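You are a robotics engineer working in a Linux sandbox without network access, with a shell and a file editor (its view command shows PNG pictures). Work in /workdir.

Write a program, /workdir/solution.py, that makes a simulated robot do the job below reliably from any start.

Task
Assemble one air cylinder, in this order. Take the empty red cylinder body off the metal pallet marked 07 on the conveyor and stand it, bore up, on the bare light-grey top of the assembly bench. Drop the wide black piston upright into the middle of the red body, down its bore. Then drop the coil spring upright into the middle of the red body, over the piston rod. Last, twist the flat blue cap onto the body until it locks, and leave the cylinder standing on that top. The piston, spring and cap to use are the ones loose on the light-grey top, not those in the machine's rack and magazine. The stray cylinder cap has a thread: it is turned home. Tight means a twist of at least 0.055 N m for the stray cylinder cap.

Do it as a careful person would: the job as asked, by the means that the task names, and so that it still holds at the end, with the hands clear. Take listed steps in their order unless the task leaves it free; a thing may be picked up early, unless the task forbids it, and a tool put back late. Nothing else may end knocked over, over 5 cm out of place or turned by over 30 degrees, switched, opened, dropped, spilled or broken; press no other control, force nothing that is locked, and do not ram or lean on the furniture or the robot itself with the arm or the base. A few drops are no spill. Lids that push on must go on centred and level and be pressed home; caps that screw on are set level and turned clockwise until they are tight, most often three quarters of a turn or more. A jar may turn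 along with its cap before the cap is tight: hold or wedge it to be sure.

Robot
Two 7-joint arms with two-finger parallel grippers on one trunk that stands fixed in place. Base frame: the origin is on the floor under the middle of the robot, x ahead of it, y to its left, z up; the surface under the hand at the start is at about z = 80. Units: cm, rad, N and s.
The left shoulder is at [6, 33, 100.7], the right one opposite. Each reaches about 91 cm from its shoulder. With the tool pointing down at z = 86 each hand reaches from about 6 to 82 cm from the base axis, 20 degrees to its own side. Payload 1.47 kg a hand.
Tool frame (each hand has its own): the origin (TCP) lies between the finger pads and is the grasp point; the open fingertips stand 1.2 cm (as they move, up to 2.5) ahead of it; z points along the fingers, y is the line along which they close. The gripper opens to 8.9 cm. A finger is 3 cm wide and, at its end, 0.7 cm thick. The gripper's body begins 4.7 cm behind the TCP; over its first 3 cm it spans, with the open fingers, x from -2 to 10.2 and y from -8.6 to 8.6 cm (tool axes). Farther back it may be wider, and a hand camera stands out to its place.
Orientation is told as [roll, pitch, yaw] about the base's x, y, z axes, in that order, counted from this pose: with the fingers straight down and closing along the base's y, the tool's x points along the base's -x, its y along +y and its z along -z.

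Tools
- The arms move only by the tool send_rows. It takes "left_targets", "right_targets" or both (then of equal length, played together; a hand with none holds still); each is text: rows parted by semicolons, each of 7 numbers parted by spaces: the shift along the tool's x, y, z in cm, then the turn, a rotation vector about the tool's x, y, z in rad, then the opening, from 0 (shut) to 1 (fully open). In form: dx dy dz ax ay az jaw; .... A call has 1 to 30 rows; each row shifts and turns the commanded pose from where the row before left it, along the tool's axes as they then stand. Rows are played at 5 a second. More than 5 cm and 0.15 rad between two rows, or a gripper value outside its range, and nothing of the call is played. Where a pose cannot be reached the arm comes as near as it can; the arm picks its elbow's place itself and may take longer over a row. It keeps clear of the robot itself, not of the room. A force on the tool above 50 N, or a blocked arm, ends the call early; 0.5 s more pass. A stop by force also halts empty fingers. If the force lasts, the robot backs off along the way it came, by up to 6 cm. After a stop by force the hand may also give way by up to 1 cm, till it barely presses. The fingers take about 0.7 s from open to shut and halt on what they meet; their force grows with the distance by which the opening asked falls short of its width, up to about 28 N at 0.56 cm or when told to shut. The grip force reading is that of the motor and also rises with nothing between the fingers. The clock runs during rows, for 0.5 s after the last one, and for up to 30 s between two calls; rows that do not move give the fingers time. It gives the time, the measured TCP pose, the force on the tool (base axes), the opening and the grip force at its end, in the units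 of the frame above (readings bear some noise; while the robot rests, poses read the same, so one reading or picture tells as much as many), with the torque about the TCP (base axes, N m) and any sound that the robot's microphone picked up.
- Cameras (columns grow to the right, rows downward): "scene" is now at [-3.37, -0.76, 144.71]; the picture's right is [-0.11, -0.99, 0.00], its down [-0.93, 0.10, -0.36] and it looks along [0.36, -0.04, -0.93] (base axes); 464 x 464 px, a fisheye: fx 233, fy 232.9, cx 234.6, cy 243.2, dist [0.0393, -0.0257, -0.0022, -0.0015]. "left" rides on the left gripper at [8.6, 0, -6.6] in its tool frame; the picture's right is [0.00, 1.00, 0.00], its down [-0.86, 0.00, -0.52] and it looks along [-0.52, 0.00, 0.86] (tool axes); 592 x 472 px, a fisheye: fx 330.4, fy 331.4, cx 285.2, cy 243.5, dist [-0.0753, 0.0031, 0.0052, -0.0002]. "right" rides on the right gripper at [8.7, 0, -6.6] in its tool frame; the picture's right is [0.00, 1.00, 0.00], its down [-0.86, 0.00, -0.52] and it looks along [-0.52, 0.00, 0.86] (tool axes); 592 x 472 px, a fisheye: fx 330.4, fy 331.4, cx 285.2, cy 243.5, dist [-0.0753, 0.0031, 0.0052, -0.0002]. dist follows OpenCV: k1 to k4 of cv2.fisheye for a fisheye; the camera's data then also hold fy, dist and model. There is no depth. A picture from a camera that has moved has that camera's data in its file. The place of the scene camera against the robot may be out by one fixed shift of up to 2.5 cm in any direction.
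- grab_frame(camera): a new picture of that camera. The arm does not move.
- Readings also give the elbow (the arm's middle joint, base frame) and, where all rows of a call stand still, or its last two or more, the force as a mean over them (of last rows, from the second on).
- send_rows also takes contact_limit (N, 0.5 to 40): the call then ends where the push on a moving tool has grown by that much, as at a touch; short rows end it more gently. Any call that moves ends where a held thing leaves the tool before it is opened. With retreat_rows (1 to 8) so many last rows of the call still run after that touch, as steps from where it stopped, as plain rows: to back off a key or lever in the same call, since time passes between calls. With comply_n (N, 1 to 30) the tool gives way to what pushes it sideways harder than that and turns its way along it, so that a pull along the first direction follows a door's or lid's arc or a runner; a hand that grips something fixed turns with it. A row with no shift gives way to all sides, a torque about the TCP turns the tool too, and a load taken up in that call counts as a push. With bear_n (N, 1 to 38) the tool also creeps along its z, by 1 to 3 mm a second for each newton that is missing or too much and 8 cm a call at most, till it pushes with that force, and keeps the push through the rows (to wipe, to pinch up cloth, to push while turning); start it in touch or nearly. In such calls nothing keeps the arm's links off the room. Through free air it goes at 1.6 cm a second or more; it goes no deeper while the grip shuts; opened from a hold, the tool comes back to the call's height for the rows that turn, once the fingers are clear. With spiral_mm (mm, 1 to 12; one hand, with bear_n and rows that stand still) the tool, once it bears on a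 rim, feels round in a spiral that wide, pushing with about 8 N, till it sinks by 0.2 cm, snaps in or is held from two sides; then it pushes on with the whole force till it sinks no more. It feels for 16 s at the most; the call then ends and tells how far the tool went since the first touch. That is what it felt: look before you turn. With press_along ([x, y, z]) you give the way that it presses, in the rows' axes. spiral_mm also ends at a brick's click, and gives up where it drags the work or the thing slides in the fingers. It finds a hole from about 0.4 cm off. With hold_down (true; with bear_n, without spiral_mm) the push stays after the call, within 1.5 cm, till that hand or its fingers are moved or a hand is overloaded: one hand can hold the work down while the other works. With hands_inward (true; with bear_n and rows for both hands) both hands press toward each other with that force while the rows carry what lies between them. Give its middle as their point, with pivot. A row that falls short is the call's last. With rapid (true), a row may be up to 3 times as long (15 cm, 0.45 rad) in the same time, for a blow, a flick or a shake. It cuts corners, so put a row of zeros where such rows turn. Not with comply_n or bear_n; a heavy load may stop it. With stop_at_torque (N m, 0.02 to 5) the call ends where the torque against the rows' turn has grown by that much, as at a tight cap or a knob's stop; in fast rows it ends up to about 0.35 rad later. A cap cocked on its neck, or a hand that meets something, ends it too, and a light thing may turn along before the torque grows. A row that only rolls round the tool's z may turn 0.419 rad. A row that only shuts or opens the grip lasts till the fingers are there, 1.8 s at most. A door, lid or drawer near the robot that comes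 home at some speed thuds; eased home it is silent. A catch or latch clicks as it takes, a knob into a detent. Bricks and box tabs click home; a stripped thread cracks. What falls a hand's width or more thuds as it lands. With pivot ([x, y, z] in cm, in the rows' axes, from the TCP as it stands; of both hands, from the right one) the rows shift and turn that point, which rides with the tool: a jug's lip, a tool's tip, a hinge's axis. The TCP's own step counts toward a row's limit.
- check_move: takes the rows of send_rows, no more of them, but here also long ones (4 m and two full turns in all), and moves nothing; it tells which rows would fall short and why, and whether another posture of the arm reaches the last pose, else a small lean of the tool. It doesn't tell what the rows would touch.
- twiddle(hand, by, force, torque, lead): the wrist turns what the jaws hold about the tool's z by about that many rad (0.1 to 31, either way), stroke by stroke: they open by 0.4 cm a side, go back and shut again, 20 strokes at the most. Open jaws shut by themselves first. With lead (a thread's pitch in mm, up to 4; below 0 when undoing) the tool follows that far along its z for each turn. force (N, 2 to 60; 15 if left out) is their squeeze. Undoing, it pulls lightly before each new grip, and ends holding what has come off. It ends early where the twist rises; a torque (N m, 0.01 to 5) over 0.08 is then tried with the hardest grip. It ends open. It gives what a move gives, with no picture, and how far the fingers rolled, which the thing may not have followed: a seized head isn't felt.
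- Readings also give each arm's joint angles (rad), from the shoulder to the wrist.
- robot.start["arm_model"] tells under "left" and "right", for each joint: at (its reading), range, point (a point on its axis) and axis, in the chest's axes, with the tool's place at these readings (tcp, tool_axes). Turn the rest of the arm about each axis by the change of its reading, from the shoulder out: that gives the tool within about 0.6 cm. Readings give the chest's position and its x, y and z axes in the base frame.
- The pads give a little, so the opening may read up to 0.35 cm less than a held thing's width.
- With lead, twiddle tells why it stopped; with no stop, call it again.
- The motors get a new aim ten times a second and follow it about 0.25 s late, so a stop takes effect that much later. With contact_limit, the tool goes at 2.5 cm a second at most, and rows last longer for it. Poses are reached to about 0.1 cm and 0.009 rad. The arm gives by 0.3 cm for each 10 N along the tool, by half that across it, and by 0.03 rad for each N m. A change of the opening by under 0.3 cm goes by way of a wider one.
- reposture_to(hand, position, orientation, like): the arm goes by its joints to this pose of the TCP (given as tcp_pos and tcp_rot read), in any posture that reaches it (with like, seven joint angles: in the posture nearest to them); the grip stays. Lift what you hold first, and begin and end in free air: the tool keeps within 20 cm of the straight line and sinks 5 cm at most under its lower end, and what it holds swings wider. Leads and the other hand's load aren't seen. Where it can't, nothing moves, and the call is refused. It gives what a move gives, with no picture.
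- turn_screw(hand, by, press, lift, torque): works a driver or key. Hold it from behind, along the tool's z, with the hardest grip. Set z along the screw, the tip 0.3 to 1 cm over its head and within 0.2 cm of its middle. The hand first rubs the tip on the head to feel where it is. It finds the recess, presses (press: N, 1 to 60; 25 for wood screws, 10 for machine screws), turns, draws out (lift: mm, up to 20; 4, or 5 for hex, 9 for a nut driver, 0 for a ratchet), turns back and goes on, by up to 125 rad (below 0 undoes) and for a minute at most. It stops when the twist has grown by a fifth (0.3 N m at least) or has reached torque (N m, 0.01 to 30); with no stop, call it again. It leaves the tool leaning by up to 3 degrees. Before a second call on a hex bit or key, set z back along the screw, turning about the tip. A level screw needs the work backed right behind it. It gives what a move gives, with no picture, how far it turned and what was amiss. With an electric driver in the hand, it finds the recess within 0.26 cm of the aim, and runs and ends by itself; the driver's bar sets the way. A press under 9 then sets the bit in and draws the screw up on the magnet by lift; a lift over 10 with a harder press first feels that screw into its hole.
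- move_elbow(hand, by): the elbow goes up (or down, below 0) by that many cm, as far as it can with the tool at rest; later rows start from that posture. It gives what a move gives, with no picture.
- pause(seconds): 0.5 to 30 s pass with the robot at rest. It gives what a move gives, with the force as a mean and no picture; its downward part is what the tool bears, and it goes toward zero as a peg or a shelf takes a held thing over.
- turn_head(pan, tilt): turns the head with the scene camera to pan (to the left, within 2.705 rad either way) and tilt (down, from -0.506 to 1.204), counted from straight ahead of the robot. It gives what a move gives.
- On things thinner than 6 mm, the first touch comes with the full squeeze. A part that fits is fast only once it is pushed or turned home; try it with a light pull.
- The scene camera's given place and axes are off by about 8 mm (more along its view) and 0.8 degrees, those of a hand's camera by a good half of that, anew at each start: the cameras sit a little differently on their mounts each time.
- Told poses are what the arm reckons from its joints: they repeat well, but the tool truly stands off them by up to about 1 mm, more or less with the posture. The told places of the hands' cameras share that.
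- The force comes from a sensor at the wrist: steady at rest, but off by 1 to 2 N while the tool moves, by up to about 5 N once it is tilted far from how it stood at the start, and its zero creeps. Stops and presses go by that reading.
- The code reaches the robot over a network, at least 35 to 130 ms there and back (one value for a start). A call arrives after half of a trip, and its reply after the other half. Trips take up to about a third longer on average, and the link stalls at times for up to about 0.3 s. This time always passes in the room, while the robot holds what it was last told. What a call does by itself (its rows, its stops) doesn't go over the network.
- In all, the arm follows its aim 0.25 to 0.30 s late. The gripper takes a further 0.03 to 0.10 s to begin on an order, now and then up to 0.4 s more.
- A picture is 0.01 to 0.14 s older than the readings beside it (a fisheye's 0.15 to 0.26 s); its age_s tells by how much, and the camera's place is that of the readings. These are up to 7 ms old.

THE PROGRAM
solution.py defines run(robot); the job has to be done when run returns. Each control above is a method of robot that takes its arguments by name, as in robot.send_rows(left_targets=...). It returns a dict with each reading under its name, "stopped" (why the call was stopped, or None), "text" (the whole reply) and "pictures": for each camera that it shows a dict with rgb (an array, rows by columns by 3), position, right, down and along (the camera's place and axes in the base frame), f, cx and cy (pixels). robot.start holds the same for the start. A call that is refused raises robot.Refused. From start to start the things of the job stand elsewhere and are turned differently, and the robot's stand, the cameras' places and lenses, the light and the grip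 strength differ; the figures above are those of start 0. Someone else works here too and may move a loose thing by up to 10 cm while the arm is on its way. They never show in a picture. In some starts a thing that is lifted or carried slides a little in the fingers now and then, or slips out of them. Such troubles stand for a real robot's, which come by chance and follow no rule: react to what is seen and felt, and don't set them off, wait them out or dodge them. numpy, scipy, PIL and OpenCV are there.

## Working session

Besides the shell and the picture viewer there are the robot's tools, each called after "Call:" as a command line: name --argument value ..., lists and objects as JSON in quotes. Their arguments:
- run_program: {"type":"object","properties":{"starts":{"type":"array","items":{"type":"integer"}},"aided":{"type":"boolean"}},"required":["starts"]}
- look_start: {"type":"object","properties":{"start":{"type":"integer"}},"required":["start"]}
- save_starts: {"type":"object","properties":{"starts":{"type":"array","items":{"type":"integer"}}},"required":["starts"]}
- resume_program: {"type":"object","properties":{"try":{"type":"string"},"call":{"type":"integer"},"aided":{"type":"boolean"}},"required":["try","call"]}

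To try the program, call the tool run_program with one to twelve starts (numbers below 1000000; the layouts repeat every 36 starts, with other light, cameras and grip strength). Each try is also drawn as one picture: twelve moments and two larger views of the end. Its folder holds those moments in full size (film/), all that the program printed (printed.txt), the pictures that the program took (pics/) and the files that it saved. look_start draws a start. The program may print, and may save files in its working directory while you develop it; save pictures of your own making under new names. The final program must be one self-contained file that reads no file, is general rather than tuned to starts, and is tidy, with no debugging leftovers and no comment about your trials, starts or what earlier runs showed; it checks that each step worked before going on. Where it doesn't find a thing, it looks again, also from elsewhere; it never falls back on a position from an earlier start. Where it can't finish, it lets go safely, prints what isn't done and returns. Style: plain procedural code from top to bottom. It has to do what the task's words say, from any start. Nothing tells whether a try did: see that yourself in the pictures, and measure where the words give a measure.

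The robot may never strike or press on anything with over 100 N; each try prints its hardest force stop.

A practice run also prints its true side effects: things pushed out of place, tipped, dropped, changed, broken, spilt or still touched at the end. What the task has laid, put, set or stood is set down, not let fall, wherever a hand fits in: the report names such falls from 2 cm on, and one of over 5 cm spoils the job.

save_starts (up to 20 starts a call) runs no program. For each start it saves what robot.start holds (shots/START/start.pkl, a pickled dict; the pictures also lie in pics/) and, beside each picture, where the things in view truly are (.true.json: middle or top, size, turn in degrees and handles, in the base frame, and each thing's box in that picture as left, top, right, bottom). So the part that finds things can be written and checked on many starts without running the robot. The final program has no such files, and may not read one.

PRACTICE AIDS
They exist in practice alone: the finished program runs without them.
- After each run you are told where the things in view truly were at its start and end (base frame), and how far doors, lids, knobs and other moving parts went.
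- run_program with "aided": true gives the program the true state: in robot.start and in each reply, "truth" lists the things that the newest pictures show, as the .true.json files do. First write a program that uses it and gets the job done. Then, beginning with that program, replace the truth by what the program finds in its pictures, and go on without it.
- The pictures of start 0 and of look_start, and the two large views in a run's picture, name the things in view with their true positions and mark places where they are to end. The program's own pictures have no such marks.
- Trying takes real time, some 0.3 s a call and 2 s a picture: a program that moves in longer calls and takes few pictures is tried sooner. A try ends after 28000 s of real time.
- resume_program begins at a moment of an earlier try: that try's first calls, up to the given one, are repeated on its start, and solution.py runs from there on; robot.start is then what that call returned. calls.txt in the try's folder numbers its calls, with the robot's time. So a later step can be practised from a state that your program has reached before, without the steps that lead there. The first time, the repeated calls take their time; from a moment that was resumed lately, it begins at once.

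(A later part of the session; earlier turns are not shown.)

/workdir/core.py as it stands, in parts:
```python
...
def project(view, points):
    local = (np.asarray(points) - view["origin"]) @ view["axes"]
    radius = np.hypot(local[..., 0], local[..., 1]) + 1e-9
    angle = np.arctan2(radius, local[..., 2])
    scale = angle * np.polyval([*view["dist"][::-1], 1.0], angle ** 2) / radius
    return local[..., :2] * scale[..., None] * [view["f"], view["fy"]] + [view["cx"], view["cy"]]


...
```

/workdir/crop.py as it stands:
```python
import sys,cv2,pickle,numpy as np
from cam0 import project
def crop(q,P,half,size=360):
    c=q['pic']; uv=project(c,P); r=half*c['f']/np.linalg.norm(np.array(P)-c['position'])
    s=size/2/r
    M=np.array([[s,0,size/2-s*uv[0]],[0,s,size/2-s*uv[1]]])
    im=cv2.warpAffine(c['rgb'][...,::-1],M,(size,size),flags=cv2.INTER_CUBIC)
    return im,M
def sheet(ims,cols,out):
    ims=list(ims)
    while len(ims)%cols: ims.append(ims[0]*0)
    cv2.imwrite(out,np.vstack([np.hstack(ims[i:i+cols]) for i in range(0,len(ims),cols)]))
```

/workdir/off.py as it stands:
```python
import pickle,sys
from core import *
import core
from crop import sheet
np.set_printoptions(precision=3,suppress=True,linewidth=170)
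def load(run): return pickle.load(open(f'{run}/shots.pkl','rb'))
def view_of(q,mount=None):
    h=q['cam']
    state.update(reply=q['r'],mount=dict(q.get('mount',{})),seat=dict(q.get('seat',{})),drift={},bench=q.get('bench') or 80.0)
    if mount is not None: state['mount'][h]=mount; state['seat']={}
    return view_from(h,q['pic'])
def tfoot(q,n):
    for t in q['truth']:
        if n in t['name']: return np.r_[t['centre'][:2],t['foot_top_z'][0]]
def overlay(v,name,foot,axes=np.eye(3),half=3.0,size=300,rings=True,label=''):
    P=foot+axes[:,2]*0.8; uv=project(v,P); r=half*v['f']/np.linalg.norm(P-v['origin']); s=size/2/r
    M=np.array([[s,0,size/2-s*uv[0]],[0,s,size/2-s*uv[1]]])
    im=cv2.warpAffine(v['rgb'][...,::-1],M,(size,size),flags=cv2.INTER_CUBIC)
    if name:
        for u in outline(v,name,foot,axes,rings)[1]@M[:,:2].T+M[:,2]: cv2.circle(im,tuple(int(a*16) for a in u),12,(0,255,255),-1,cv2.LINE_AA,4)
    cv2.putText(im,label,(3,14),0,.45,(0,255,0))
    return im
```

Call:
run_program --starts '[3,4,5,6,10,14,15,18,23,24,26,35]' --aided true

```text
start 3: the program ran to its end; ended at 14 s after 10 calls; force stops 0; side effects: none; picture: runs/014_start3/film.png
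truly, at the start (base frame, cm): wide-bore cylinder body middle [64.8, 36.5, 98.1], turned -78.0 degrees; bench top top [36.5, -37.3, 80.0], turned -90.0 degrees; wide piston middle [47.0, 22.6, 81.0], turned 34.0 degrees; coil spring middle [30.1, 15.1, 80.7], turned -122.0 degrees; workpiece pallet middle [70.5, 39.8, 95.4], turned -90.0 degrees; stray cylinder cap middle [48.5, -2.3, 80.4], turned -90.0 degrees; right plug front thumb screw middle [63.4, -18.8, 86.0], turned to 0.0 degrees (shut 0.0, open 270.0); right signal plug middle [65.7, -18.8, 85.1], turned -90.0 degrees; right signal cable middle [69.1, -16.1, 86.2]; right plug rear thumb screw middle [68.0, -18.8, 86.0], turned to 0.0 degrees (shut 0.0, open 270.0); left signal cable middle [69.0, 20.1, 85.8]
truly, at the end (base frame, cm): bench top top [36.5, -37.3, 80.0], turned -90.0 degrees; wide piston middle [47.0, 22.6, 81.0], turned 34.0 degrees; coil spring middle [30.1, 15.1, 80.7], turned -122.0 degrees; stray cylinder cap middle [48.5, -2.3, 80.4], turned -90.0 degrees; right plug front thumb screw middle [63.4, -18.8, 86.0], turned to 0.0 degrees (shut 0.0, open 270.0); right signal plug middle [65.7, -18.8, 85.1], turned -90.0 degrees; right plug rear thumb screw middle [68.0, -18.8, 86.0], turned to 0.0 degrees (shut 0.0, open 270.0); right signal cable middle [69.1, -16.1, 86.2]; gauge lever middle [60.6, -47.3, 94.0], turned to -0.0 degrees (shut 0.0, open 55.0); gauge zero key middle [66.0, -51.7, 96.1], slid to -0.0 (shut 0.0, open 0.3)
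truly, parts that move: right plug front thumb screw turns from 0 (shut) to 270 (open) degrees: 0 at the start, 0 to 0 on the way, 0 at the end; right plug rear thumb screw turns from 0 (shut) to 270 (open) degrees: 0 at the start, 0 to 0 on the way, 0 at the end; gauge lever turns from 0 (shut) to 55 (open) degrees: -0 at the start, -0 to -0 on the way, -0 at the end; gauge zero key slides from 0 (shut) to 3 (open) mm: -0 at the start, -0 to -0 on the way, -0 at the end; left plug front thumb screw turns from 0 (shut) to 270 (open) degrees: 0 at the start, 0 to 0 on the way, 0 at the end; left plug rear thumb screw turns from 0 (shut) to 270 (open) degrees: 0 at the start, 0 to 0 on the way, 0 at the end

start 4: the program ran to its end; ended at 14 s after 10 calls; force stops 0; side effects: none; picture: runs/014_start4/film.png
truly, at the start (base frame, cm): wide-bore cylinder body middle [64.7, 36.5, 98.1], turned -78.0 degrees; bench top top [36.5, -37.3, 80.0], turned -90.0 degrees; wide piston middle [54.1, 9.7, 81.0], turned 109.0 degrees; coil spring middle [27.0, 16.3, 80.7], turned -171.0 degrees; stray cylinder cap middle [48.5, -2.3, 80.4], turned -90.0 degrees; workpiece pallet middle [70.5, 39.8, 95.4], turned -90.0 degrees; right plug front thumb screw middle [63.4, -18.8, 86.0], turned to 0.0 degrees (shut 0.0, open 270.0)
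truly, at the end (base frame, cm): bench top top [36.5, -37.3, 80.0], turned -90.0 degrees; wide piston middle [54.1, 9.7, 81.0], turned 109.0 degrees; coil spring middle [27.0, 16.3, 80.7], turned -171.0 degrees; stray cylinder cap middle [48.5, -2.3, 80.4], turned -90.0 degrees; right plug front thumb screw middle [63.4, -18.8, 86.0], turned to 0.0 degrees (shut 0.0, open 270.0); right signal plug middle [65.7, -18.8, 85.1], turned -90.0 degrees; right plug rear thumb screw middle [68.0, -18.8, 86.0], turned to 0.0 degrees (shut 0.0, open 270.0); right signal cable middle [69.1, -16.1, 86.2]; gauge lever middle [60.7, -47.2, 94.0], turned to -0.0 degrees (shut 0.0, open 55.0); gauge zero key middle [66.0, -51.7, 96.1], slid to -0.0 (shut 0.0, open 0.3); left plug front thumb screw middle [63.4, 16.7, 86.0], turned to 0.0 degrees (shut 0.0, open 270.0)
truly, parts that move: right plug front thumb screw turns from 0 (shut) to 270 (open) degrees: 0 at the start, 0 to 0 on the way, 0 at the end; gauge lever turns from 0 (shut) to 55 (open) degrees: -0 at the start, -0 to -0 on the way, -0 at the end; left plug front thumb screw turns from 0 (shut) to 270 (open) degrees: 0 at the start, 0 to 0 on the way, 0 at the end; left plug rear thumb screw turns from 0 (shut) to 270 (open) degrees: 0 at the start, 0 to 0 on the way, 0 at the end; right plug rear thumb screw turns from 0 (shut) to 270 (open) degrees: 0 at the start, 0 to 0 on the way, 0 at the end; gauge zero key slides from 0 (shut) to 3 (open) mm: -0 at the start, -0 to -0 on the way, -0 at the end

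start 5: the program ran to its end; ended at 12 s after 10 calls; force stops 0; side effects: none; picture: runs/014_start5/film.png
truly, at the start (base frame, cm): wide-bore cylinder body middle [74.8, 36.5, 98.1], turned -78.0 degrees; bench top top [46.5, -37.3, 80.0], turned -90.0 degrees; wide piston middle [42.0, 22.7, 81.0], turned -13.0 degrees; coil spring middle [50.1, 18.1, 80.7], turned 37.0 degrees
truly, at the end (base frame, cm): bench top top [46.5, -37.3, 80.0], turned -90.0 degrees; wide piston middle [42.0, 22.7, 81.0], turned -13.0 degrees; coil spring middle [50.1, 18.1, 80.7], turned 37.0 degrees; stray cylinder cap middle [58.5, -2.3, 80.4], turned -90.0 degrees; right plug front thumb screw middle [73.4, -18.8, 86.0], turned to 0.0 degrees (shut 0.0, open 270.0); right signal plug middle [75.7, -18.8, 85.1], turned -90.0 degrees
truly, parts that move: left plug front thumb screw turns from 0 (shut) to 270 (open) degrees: 0 at the start, 0 to 0 on the way, 0 at the end; left plug rear thumb screw turns from 0 (shut) to 270 (open) degrees: 0 at the start, 0 to 0 on the way, 0 at the end; right plug front thumb screw turns from 0 (shut) to 270 (open) degrees: 0 at the start, 0 to 0 on the way, 0 at the end; right plug rear thumb screw turns from 0 (shut) to 270 (open) degrees: 0 at the start, 0 to 0 on the way, 0 at the end

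start 6: the program ran to its end; ended at 12 s after 10 calls; force stops 0; side effects: none; picture: runs/014_start6/film.png
truly, at the start (base frame, cm): wide-bore cylinder body middle [69.8, 36.5, 98.1], turned -78.0 degrees; bench top top [41.5, -37.3, 80.0], turned -90.0 degrees; wide piston middle [51.5, 17.3, 81.0], turned -173.0 degrees; coil spring middle [48.1, 19.0, 80.7], turned 134.0 degrees
truly, at the end (base frame, cm): bench top top [41.5, -37.3, 80.0], turned -90.0 degrees; wide piston middle [51.5, 17.3, 81.0], turned -173.0 degrees; coil spring middle [48.1, 19.0, 80.7], turned 134.0 degrees; stray cylinder cap middle [53.5, -2.3, 80.4], turned -90.0 degrees; right plug front thumb screw middle [68.4, -18.8, 86.0], turned to 0.0 degrees (shut 0.0, open 270.0); right signal plug middle [70.7, -18.8, 85.1], turned -90.0 degrees; right plug rear thumb screw middle [73.0, -18.8, 86.0], turned to 0.0 degrees (shut 0.0, open 270.0); right signal cable middle [74.1, -16.1, 86.2]; gauge lever middle [65.6, -47.3, 94.0], turned to -0.0 degrees (shut 0.0, open 55.0)
truly, parts that move: gauge lever turns from 0 (shut) to 55 (open) degrees: -0 at the start, -0 to -0 on the way, -0 at the end; left plug front thumb screw turns from 0 (shut) to 270 (open) degrees: 0 at the start, 0 to 0 on the way, 0 at the end; left plug rear thumb screw turns from 0 (shut) to 270 (open) degrees: 0 at the start, 0 to 0 on the way, 0 at the end; right plug front thumb screw turns from 0 (shut) to 270 (open) degrees: 0 at the start, 0 to 0 on the way, 0 at the end; right plug rear thumb screw turns from 0 (shut) to 270 (open) degrees: 0 at the start, 0 to 0 on the way, 0 at the end

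start 10: the program ran to its end; ended at 13 s after 10 calls; force stops 0; side effects: none; picture: runs/014_start10/film.png
truly, at the start (base frame, cm): wide-bore cylinder body middle [69.8, 41.5, 98.1], turned -78.0 degrees; bench top top [41.5, -32.3, 80.0], turned -90.0 degrees; wide piston middle [35.2, 27.0, 81.0], turned 62.0 degrees; coil spring middle [31.3, 14.8, 80.7], turned 98.0 degrees; workpiece pallet middle [75.5, 44.8, 95.4], turned -90.0 degrees; stray cylinder cap middle [53.5, 2.7, 80.4], turned -90.0 degrees
truly, at the end (base frame, cm): bench top top [41.5, -32.3, 80.0], turned -90.0 degrees; wide piston middle [35.2, 27.0, 81.0], turned 62.0 degrees; coil spring middle [31.3, 14.8, 80.7], turned 98.0 degrees; stray cylinder cap middle [53.5, 2.7, 80.4], turned -90.0 degrees; right plug front thumb screw middle [68.4, -13.8, 86.0], turned to 0.0 degrees (shut 0.0, open 270.0); right signal plug middle [70.7, -13.8, 85.1], turned -90.0 degrees; right plug rear thumb screw middle [73.0, -13.8, 86.0], turned to 0.0 degrees (shut 0.0, open 270.0); gauge lever middle [65.6, -42.3, 94.0], turned to -0.0 degrees (shut 0.0, open 55.0); right signal cable middle [74.1, -11.1, 86.2]
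truly, parts that move: gauge lever turns from 0 (shut) to 55 (open) degrees: -0 at the start, -0 to -0 on the way, -0 at the end; right plug front thumb screw turns from 0 (shut) to 270 (open) degrees: 0 at the start, 0 to 0 on the way, 0 at the end; left plug front thumb screw turns from 0 (shut) to 270 (open) degrees: 0 at the start, 0 to 0 on the way, 0 at the end; left plug rear thumb screw turns from 0 (shut) to 270 (open) degrees: 0 at the start, 0 to 0 on the way, 0 at the end; right plug rear thumb screw turns from 0 (shut) to 270 (open) degrees: 0 at the start, 0 to 0 on the way, 0 at the end

start 14: the program ran to its end; ended at 13 s after 10 calls; force stops 0; side effects: none; picture: runs/014_start14/film.png
truly, at the start (base frame, cm): wide-bore cylinder body middle [64.8, 36.5, 98.1], turned -78.0 degrees; bench top top [36.5, -37.3, 80.0], turned -90.0 degrees; wide piston middle [53.3, 3.5, 81.0], turned -115.0 degrees; coil spring middle [40.1, -0.5, 80.7], turned 110.0 degrees; stray cylinder cap middle [48.5, -2.3, 80.4], turned -90.0 degrees; right plug front thumb screw middle [63.4, -18.8, 86.0], turned to 0.0 degrees (shut 0.0, open 270.0)
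truly, at the end (base frame, cm): bench top top [36.5, -37.3, 80.0], turned -90.0 degrees; wide piston middle [53.3, 3.5, 81.0], turned -115.0 degrees; coil spring middle [40.1, -0.5, 80.7], turned 110.0 degrees; stray cylinder cap middle [48.5, -2.3, 80.4], turned -90.0 degrees; right plug front thumb screw middle [63.4, -18.8, 86.0], turned to 0.0 degrees (shut 0.0, open 270.0); right signal plug middle [65.7, -18.8, 85.1], turned -90.0 degrees; right plug rear thumb screw middle [68.0, -18.8, 86.0], turned to 0.0 degrees (shut 0.0, open 270.0); right signal cable middle [69.1, -16.1, 86.2]; gauge lever middle [60.6, -47.3, 94.0], turned to -0.0 degrees (shut 0.0, open 55.0); gauge zero key middle [66.0, -51.7, 96.1], slid to -0.0 (shut 0.0, open 0.3); left plug front thumb screw middle [63.4, 16.7, 86.0], turned to 0.0 degrees (shut 0.0, open 270.0)
truly, parts that move: right plug front thumb screw turns from 0 (shut) to 270 (open) degrees: 0 at the start, 0 to 0 on the way, 0 at the end; gauge lever turns from 0 (shut) to 55 (open) degrees: -0 at the start, -0 to -0 on the way, -0 at the end; left plug front thumb screw turns from 0 (shut) to 270 (open) degrees: 0 at the start, 0 to 0 on the way, 0 at the end; left plug rear thumb screw turns from 0 (shut) to 270 (open) degrees: 0 at the start, 0 to 0 on the way, 0 at the end; right plug rear thumb screw turns from 0 (shut) to 270 (open) degrees: 0 at the start, 0 to 0 on the way, 0 at the end; gauge zero key slides from 0 (shut) to 3 (open) mm: -0 at the start, -0 to -0 on the way, -0 at the end

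start 15: the program ran to its end; ended at 14 s after 10 calls; force stops 0; side effects: none; picture: runs/014_start15/film.png
truly, at the start (base frame, cm): wide-bore cylinder body middle [64.8, 36.5, 98.1], turned -78.0 degrees; bench top top [36.5, -37.3, 80.0], turned -90.0 degrees; wide piston middle [52.9, -7.2, 81.0], turned -65.0 degrees; coil spring middle [30.0, 23.0, 80.7], turned -173.0 degrees; stray cylinder cap middle [48.5, -2.3, 80.4], turned -90.0 degrees
truly, at the end (base frame, cm): bench top top [36.5, -37.3, 80.0], turned -90.0 degrees; wide piston middle [52.9, -7.2, 81.0], turned -65.0 degrees; coil spring middle [30.0, 23.0, 80.7], turned -173.0 degrees; stray cylinder cap middle [48.5, -2.3, 80.4], turned -90.0 degrees; right plug front thumb screw middle [63.4, -18.8, 86.0], turned to 0.0 degrees (shut 0.0, open 270.0); right signal plug middle [65.7, -18.8, 85.1], turned -90.0 degrees; right plug rear thumb screw middle [68.0, -18.8, 86.0], turned to 0.0 degrees (shut 0.0, open 270.0); right signal cable middle [69.1, -16.1, 86.2]; gauge lever middle [60.6, -47.3, 94.0], turned to -0.0 degrees (shut 0.0, open 55.0); gauge zero key middle [66.0, -51.7, 96.1], slid to -0.0 (shut 0.0, open 0.3); left plug front thumb screw middle [63.4, 16.7, 86.0], turned to 0.0 degrees (shut 0.0, open 270.0)
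truly, parts that move: gauge lever turns from 0 (shut) to 55 (open) degrees: -0 at the start, -0 to -0 on the way, -0 at the end; right plug front thumb screw turns from 0 (shut) to 270 (open) degrees: 0 at the start, 0 to 0 on the way, 0 at the end; right plug rear thumb screw turns from 0 (shut) to 270 (open) degrees: 0 at the start, 0 to 0 on the way, 0 at the end; left plug front thumb screw turns from 0 (shut) to 270 (open) degrees: 0 at the start, 0 to 0 on the way, 0 at the end; left plug rear thumb screw turns from 0 (shut) to 270 (open) degrees: 0 at the start, 0 to 0 on the way, 0 at the end; gauge zero key slides from 0 (shut) to 3 (open) mm: -0 at the start, -0 to -0 on the way, -0 at the end

start 18: the program ran to its end; ended at 12 s after 10 calls; force stops 0; side effects: none; picture: runs/014_start18/film.png
truly, at the start (base frame, cm): wide-bore cylinder body middle [64.7, 36.5, 98.1], turned -78.0 degrees; bench top top [36.5, -37.3, 80.0], turned -90.0 degrees; wide piston middle [51.5, 22.5, 81.0], turned -35.0 degrees; coil spring middle [54.4, 4.9, 80.7], turned 124.0 degrees; stray cylinder cap middle [48.5, -2.3, 80.4], turned -90.0 degrees
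truly, at the end (base frame, cm): bench top top [36.5, -37.3, 80.0], turned -90.0 degrees; wide piston middle [51.5, 22.5, 81.0], turned -35.0 degrees; coil spring middle [54.4, 4.9, 80.7], turned 124.0 degrees; stray cylinder cap middle [48.5, -2.3, 80.4], turned -90.0 degrees; right plug front thumb screw middle [63.4, -18.8, 86.0], turned to 0.0 degrees (shut 0.0, open 270.0); right signal plug middle [65.7, -18.8, 85.1], turned -90.0 degrees; right plug rear thumb screw middle [68.0, -18.8, 86.0], turned to 0.0 degrees (shut 0.0, open 270.0); right signal cable middle [69.1, -16.1, 86.2]; gauge lever middle [60.7, -47.2, 94.0], turned to -0.0 degrees (shut 0.0, open 55.0); gauge zero key middle [66.0, -51.7, 96.1], slid to -0.0 (shut 0.0, open 0.3); left plug front thumb screw middle [63.4, 16.7, 86.0], turned to 0.0 degrees (shut 0.0, open 270.0)
truly, parts that move: gauge lever turns from 0 (shut) to 55 (open) degrees: -0 at the start, -0 to -0 on the way, -0 at the end; right plug front thumb screw turns from 0 (shut) to 270 (open) degrees: 0 at the start, 0 to 0 on the way, 0 at the end; right plug rear thumb screw turns from 0 (shut) to 270 (open) degrees: 0 at the start, 0 to 0 on the way, 0 at the end; left plug front thumb screw turns from 0 (shut) to 270 (open) degrees: 0 at the start, 0 to 0 on the way, 0 at the end; left plug rear thumb screw turns from 0 (shut) to 270 (open) degrees: 0 at the start, 0 to 0 on the way, 0 at the end; gauge zero key slides from 0 (shut) to 3 (open) mm: -0 at the start, -0 to -0 on the way, -0 at the end

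start 23: the program ran to its end; ended at 12 s after 10 calls; force stops 0; side effects: none; picture: runs/014_start23/film.png
truly, at the start (base frame, cm): wide-bore cylinder body middle [64.8, 36.5, 98.1], turned -78.0 degrees; bench top top [36.5, -37.3, 80.0], turned -90.0 degrees; wide piston middle [30.1, 22.6, 81.0], turned -108.0 degrees; coil spring middle [50.5, 13.0, 80.7], turned -164.0 degrees; stray cylinder cap middle [48.5, -2.3, 80.4], turned -90.0 degrees
truly, at the end (base frame, cm): bench top top [36.5, -37.3, 80.0], turned -90.0 degrees; wide piston middle [30.1, 22.6, 81.0], turned -108.0 degrees; coil spring middle [50.5, 13.0, 80.7], turned -164.0 degrees; stray cylinder cap middle [48.5, -2.3, 80.4], turned -90.0 degrees; right plug front thumb screw middle [63.4, -18.8, 86.0], turned to 0.0 degrees (shut 0.0, open 270.0); right signal plug middle [65.7, -18.8, 85.1], turned -90.0 degrees; right plug rear thumb screw middle [68.0, -18.8, 86.0], turned to 0.0 degrees (shut 0.0, open 270.0); right signal cable middle [69.1, -16.1, 86.2]; gauge lever middle [60.6, -47.3, 94.0], turned to -0.0 degrees (shut 0.0, open 55.0); gauge zero key middle [66.0, -51.7, 96.1], slid to -0.0 (shut 0.0, open 0.3); left plug front thumb screw middle [63.4, 16.7, 86.0], turned to 0.0 degrees (shut 0.0, open 270.0)
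truly, parts that move: gauge lever turns from 0 (shut) to 55 (open) degrees: -0 at the start, -0 to -0 on the way, -0 at the end; right plug front thumb screw turns from 0 (shut) to 270 (open) degrees: 0 at the start, 0 to 0 on the way, 0 at the end; left plug front thumb screw turns from 0 (shut) to 270 (open) degrees: 0 at the start, 0 to 0 on the way, 0 at the end; left plug rear thumb screw turns from 0 (shut) to 270 (open) degrees: 0 at the start, 0 to 0 on the way, 0 at the end; right plug rear thumb screw turns from 0 (shut) to 270 (open) degrees: 0 at the start, 0 to 0 on the way, 0 at the end; gauge zero key slides from 0 (shut) to 3 (open) mm: -0 at the start, -0 to -0 on the way, -0 at the end

start 24: the program ran to its end; ended at 13 s after 10 calls; force stops 0; side effects: none; picture: runs/014_start24/film.png
truly, at the start (base frame, cm): wide-bore cylinder body middle [64.7, 36.5, 98.1], turned -78.0 degrees; bench top top [36.5, -37.3, 80.0], turned -90.0 degrees; wide piston middle [52.5, 15.7, 81.0], turned -34.0 degrees; coil spring middle [32.1, 22.1, 80.7], turned 45.0 degrees; stray cylinder cap middle [48.5, -2.3, 80.4], turned -90.0 degrees; workpiece pallet middle [70.5, 39.8, 95.4], turned -90.0 degrees
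truly, at the end (base frame, cm): bench top top [36.5, -37.3, 80.0], turned -90.0 degrees; wide piston middle [52.5, 15.7, 81.0], turned -34.0 degrees; coil spring middle [32.1, 22.1, 80.7], turned 45.0 degrees; stray cylinder cap middle [48.5, -2.3, 80.4], turned -90.0 degrees; right plug front thumb screw middle [63.4, -18.8, 86.0], turned to 0.0 degrees (shut 0.0, open 270.0); right signal plug middle [65.7, -18.8, 85.1], turned -90.0 degrees; right plug rear thumb screw middle [68.0, -18.8, 86.0], turned to 0.0 degrees (shut 0.0, open 270.0); right signal cable middle [69.1, -16.1, 86.2]; gauge lever middle [60.7, -47.2, 94.0], turned to -0.0 degrees (shut 0.0, open 55.0); gauge zero key middle [66.0, -51.7, 96.1], slid to -0.0 (shut 0.0, open 0.3); left plug front thumb screw middle [63.4, 16.7, 86.0], turned to 0.0 degrees (shut 0.0, open 270.0)
truly, parts that move: gauge lever turns from 0 (shut) to 55 (open) degrees: -0 at the start, -0 to -0 on the way, -0 at the end; gauge zero key slides from 0 (shut) to 3 (open) mm: -0 at the start, -0 to -0 on the way, -0 at the end; right plug front thumb screw turns from 0 (shut) to 270 (open) degrees: 0 at the start, 0 to 0 on the way, 0 at the end; right plug rear thumb screw turns from 0 (shut) to 270 (open) degrees: 0 at the start, 0 to 0 on the way, 0 at the end; left plug front thumb screw turns from 0 (shut) to 270 (open) degrees: 0 at the start, 0 to 0 on the way, 0 at the end; left plug rear thumb screw turns from 0 (shut) to 270 (open) degrees: 0 at the start, 0 to 0 on the way, 0 at the end

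start 26: the program ran to its end; ended at 13 s after 10 calls; force stops 0; side effects: none; picture: runs/014_start26/film.png
truly, at the start (base frame, cm): wide-bore cylinder body middle [69.8, 41.5, 98.1], turned -78.0 degrees; bench top top [41.5, -32.3, 80.0], turned -90.0 degrees; wide piston middle [58.6, 22.9, 81.0], turned -45.0 degrees; coil spring middle [31.4, 15.6, 80.7], turned 42.0 degrees; stray cylinder cap middle [53.5, 2.7, 80.4], turned -90.0 degrees
truly, at the end (base frame, cm): bench top top [41.5, -32.3, 80.0], turned -90.0 degrees; wide piston middle [58.6, 22.9, 81.0], turned -45.0 degrees; coil spring middle [31.4, 15.6, 80.7], turned 42.0 degrees; stray cylinder cap middle [53.5, 2.7, 80.4], turned -90.0 degrees; right plug front thumb screw middle [68.4, -13.8, 86.0], turned to 0.0 degrees (shut 0.0, open 270.0); right signal plug middle [70.7, -13.8, 85.1], turned -90.0 degrees; right plug rear thumb screw middle [73.0, -13.8, 86.0], turned to 0.0 degrees (shut 0.0, open 270.0); gauge lever middle [65.6, -42.3, 94.0], turned to -0.0 degrees (shut 0.0, open 55.0); right signal cable middle [74.1, -11.1, 86.2]
truly, parts that move: gauge lever turns from 0 (shut) to 55 (open) degrees: -0 at the start, -0 to -0 on the way, -0 at the end; right plug front thumb screw turns from 0 (shut) to 270 (open) degrees: 0 at the start, 0 to 0 on the way, 0 at the end; left plug front thumb screw turns from 0 (shut) to 270 (open) degrees: 0 at the start, 0 to 0 on the way, 0 at the end; left plug rear thumb screw turns from 0 (shut) to 270 (open) degrees: 0 at the start, 0 to 0 on the way, 0 at the end; right plug rear thumb screw turns from 0 (shut) to 270 (open) degrees: 0 at the start, 0 to 0 on the way, 0 at the end

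start 35: the program ran to its end; ended at 13 s after 10 calls; force stops 0; side effects: none; picture: runs/014_start35/film.png
truly, at the start (base frame, cm): wide-bore cylinder body middle [64.8, 36.5, 98.1], turned -78.0 degrees; bench top top [36.5, -37.3, 80.0], turned -90.0 degrees; wide piston middle [43.1, 1.1, 81.0], turned -32.0 degrees; coil spring middle [39.4, 2.4, 80.7], turned 110.0 degrees; workpiece pallet middle [70.5, 39.8, 95.4], turned -90.0 degrees; left plug front thumb screw middle [63.4, 16.7, 86.0], turned to 0.0 degrees (shut 0.0, open 270.0); left signal cable middle [69.0, 20.1, 85.8]; stray cylinder cap middle [48.5, -2.3, 80.4], turned -90.0 degrees; left signal plug middle [65.7, 16.7, 85.1], turned -90.0 degrees; right plug front thumb screw middle [63.4, -18.8, 86.0], turned to 0.0 degrees (shut 0.0, open 270.0)
truly, at the end (base frame, cm): bench top top [36.5, -37.3, 80.0], turned -90.0 degrees; wide piston middle [43.1, 1.1, 81.0], turned -32.0 degrees; coil spring middle [39.4, 2.4, 80.7], turned 110.0 degrees; stray cylinder cap middle [48.5, -2.3, 80.4], turned -90.0 degrees; right plug front thumb screw middle [63.4, -18.8, 86.0], turned to 0.0 degrees (shut 0.0, open 270.0); right signal plug middle [65.7, -18.8, 85.1], turned -90.0 degrees; right plug rear thumb screw middle [68.0, -18.8, 86.0], turned to 0.0 degrees (shut 0.0, open 270.0); right signal cable middle [69.1, -16.1, 86.2]; gauge lever middle [60.6, -47.3, 94.0], turned to -0.0 degrees (shut 0.0, open 55.0); gauge zero key middle [66.0, -51.7, 96.1], slid to -0.0 (shut 0.0, open 0.3); left plug front thumb screw middle [63.4, 16.7, 86.0], turned to 0.0 degrees (shut 0.0, open 270.0)
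truly, parts that move: left plug front thumb screw turns from 0 (shut) to 270 (open) degrees: 0 at the start, 0 to 0 on the way, 0 at the end; right plug front thumb screw turns from 0 (shut) to 270 (open) degrees: 0 at the start, 0 to 0 on the way, 0 at the end; gauge lever turns from 0 (shut) to 55 (open) degrees: -0 at the start, -0 to -0 on the way, -0 at the end; right plug rear thumb screw turns from 0 (shut) to 270 (open) degrees: 0 at the start, 0 to 0 on the way, 0 at the end; left plug rear thumb screw turns from 0 (shut) to 270 (open) degrees: 0 at the start, 0 to 0 on the way, 0 at the end; gauge zero key slides from 0 (shut) to 3 (open) mm: -0 at the start, -0 to -0 on the way, -0 at the end
```

```bash
cd /workdir && cat > det0.py <<'EOF'
from off import *
import glob
CELL=0.1
def plan_view(view, centre, half, height):
    n=int(round(half/CELL)); span=np.arange(-n,n+1)*CELL
    pts=np.stack(np.broadcast_arrays(centre[0]-span[:,None],centre[1]-span[None],height),-1)
    uv=project(view,pts).astype(np.float32)
    rgb=cv2.remap(view['rgb'],uv,None,cv2.INTER_LINEAR)
    seen=cv2.remap(view['free'].astype(np.uint8),uv,None,cv2.INTER_NEAREST)>0
    return rgb,seen,pts
if __name__=='__main__':
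    rows=[]
    for s in (4,5,14,15,18,26):
        S=load(f'runs/014_start{s}'); row=[]
        for i in (1,):
            v=view_of(S[i]); rgb,seen,pts=plan_view(v,[43,6],24,80.5)
            rgb[~seen]//=3
            row.append(rgb[...,::-1])
        rows.append(row[0])
    cv2.imwrite('v/a.png',np.vstack([np.hstack(rows[:3]),np.hstack(rows[3:])]))
    ims=[load(f'runs/014_start{s}')[0]['pic']['rgb'][...,::-1] for s in (4,5,26)]
    cv2.imwrite('v/b.png',cv2.resize(np.hstack(ims),None,fx=.75,fy=.75,interpolation=cv2.INTER_AREA))
EOF
python3 det0.py
```

```text
(no output)
```

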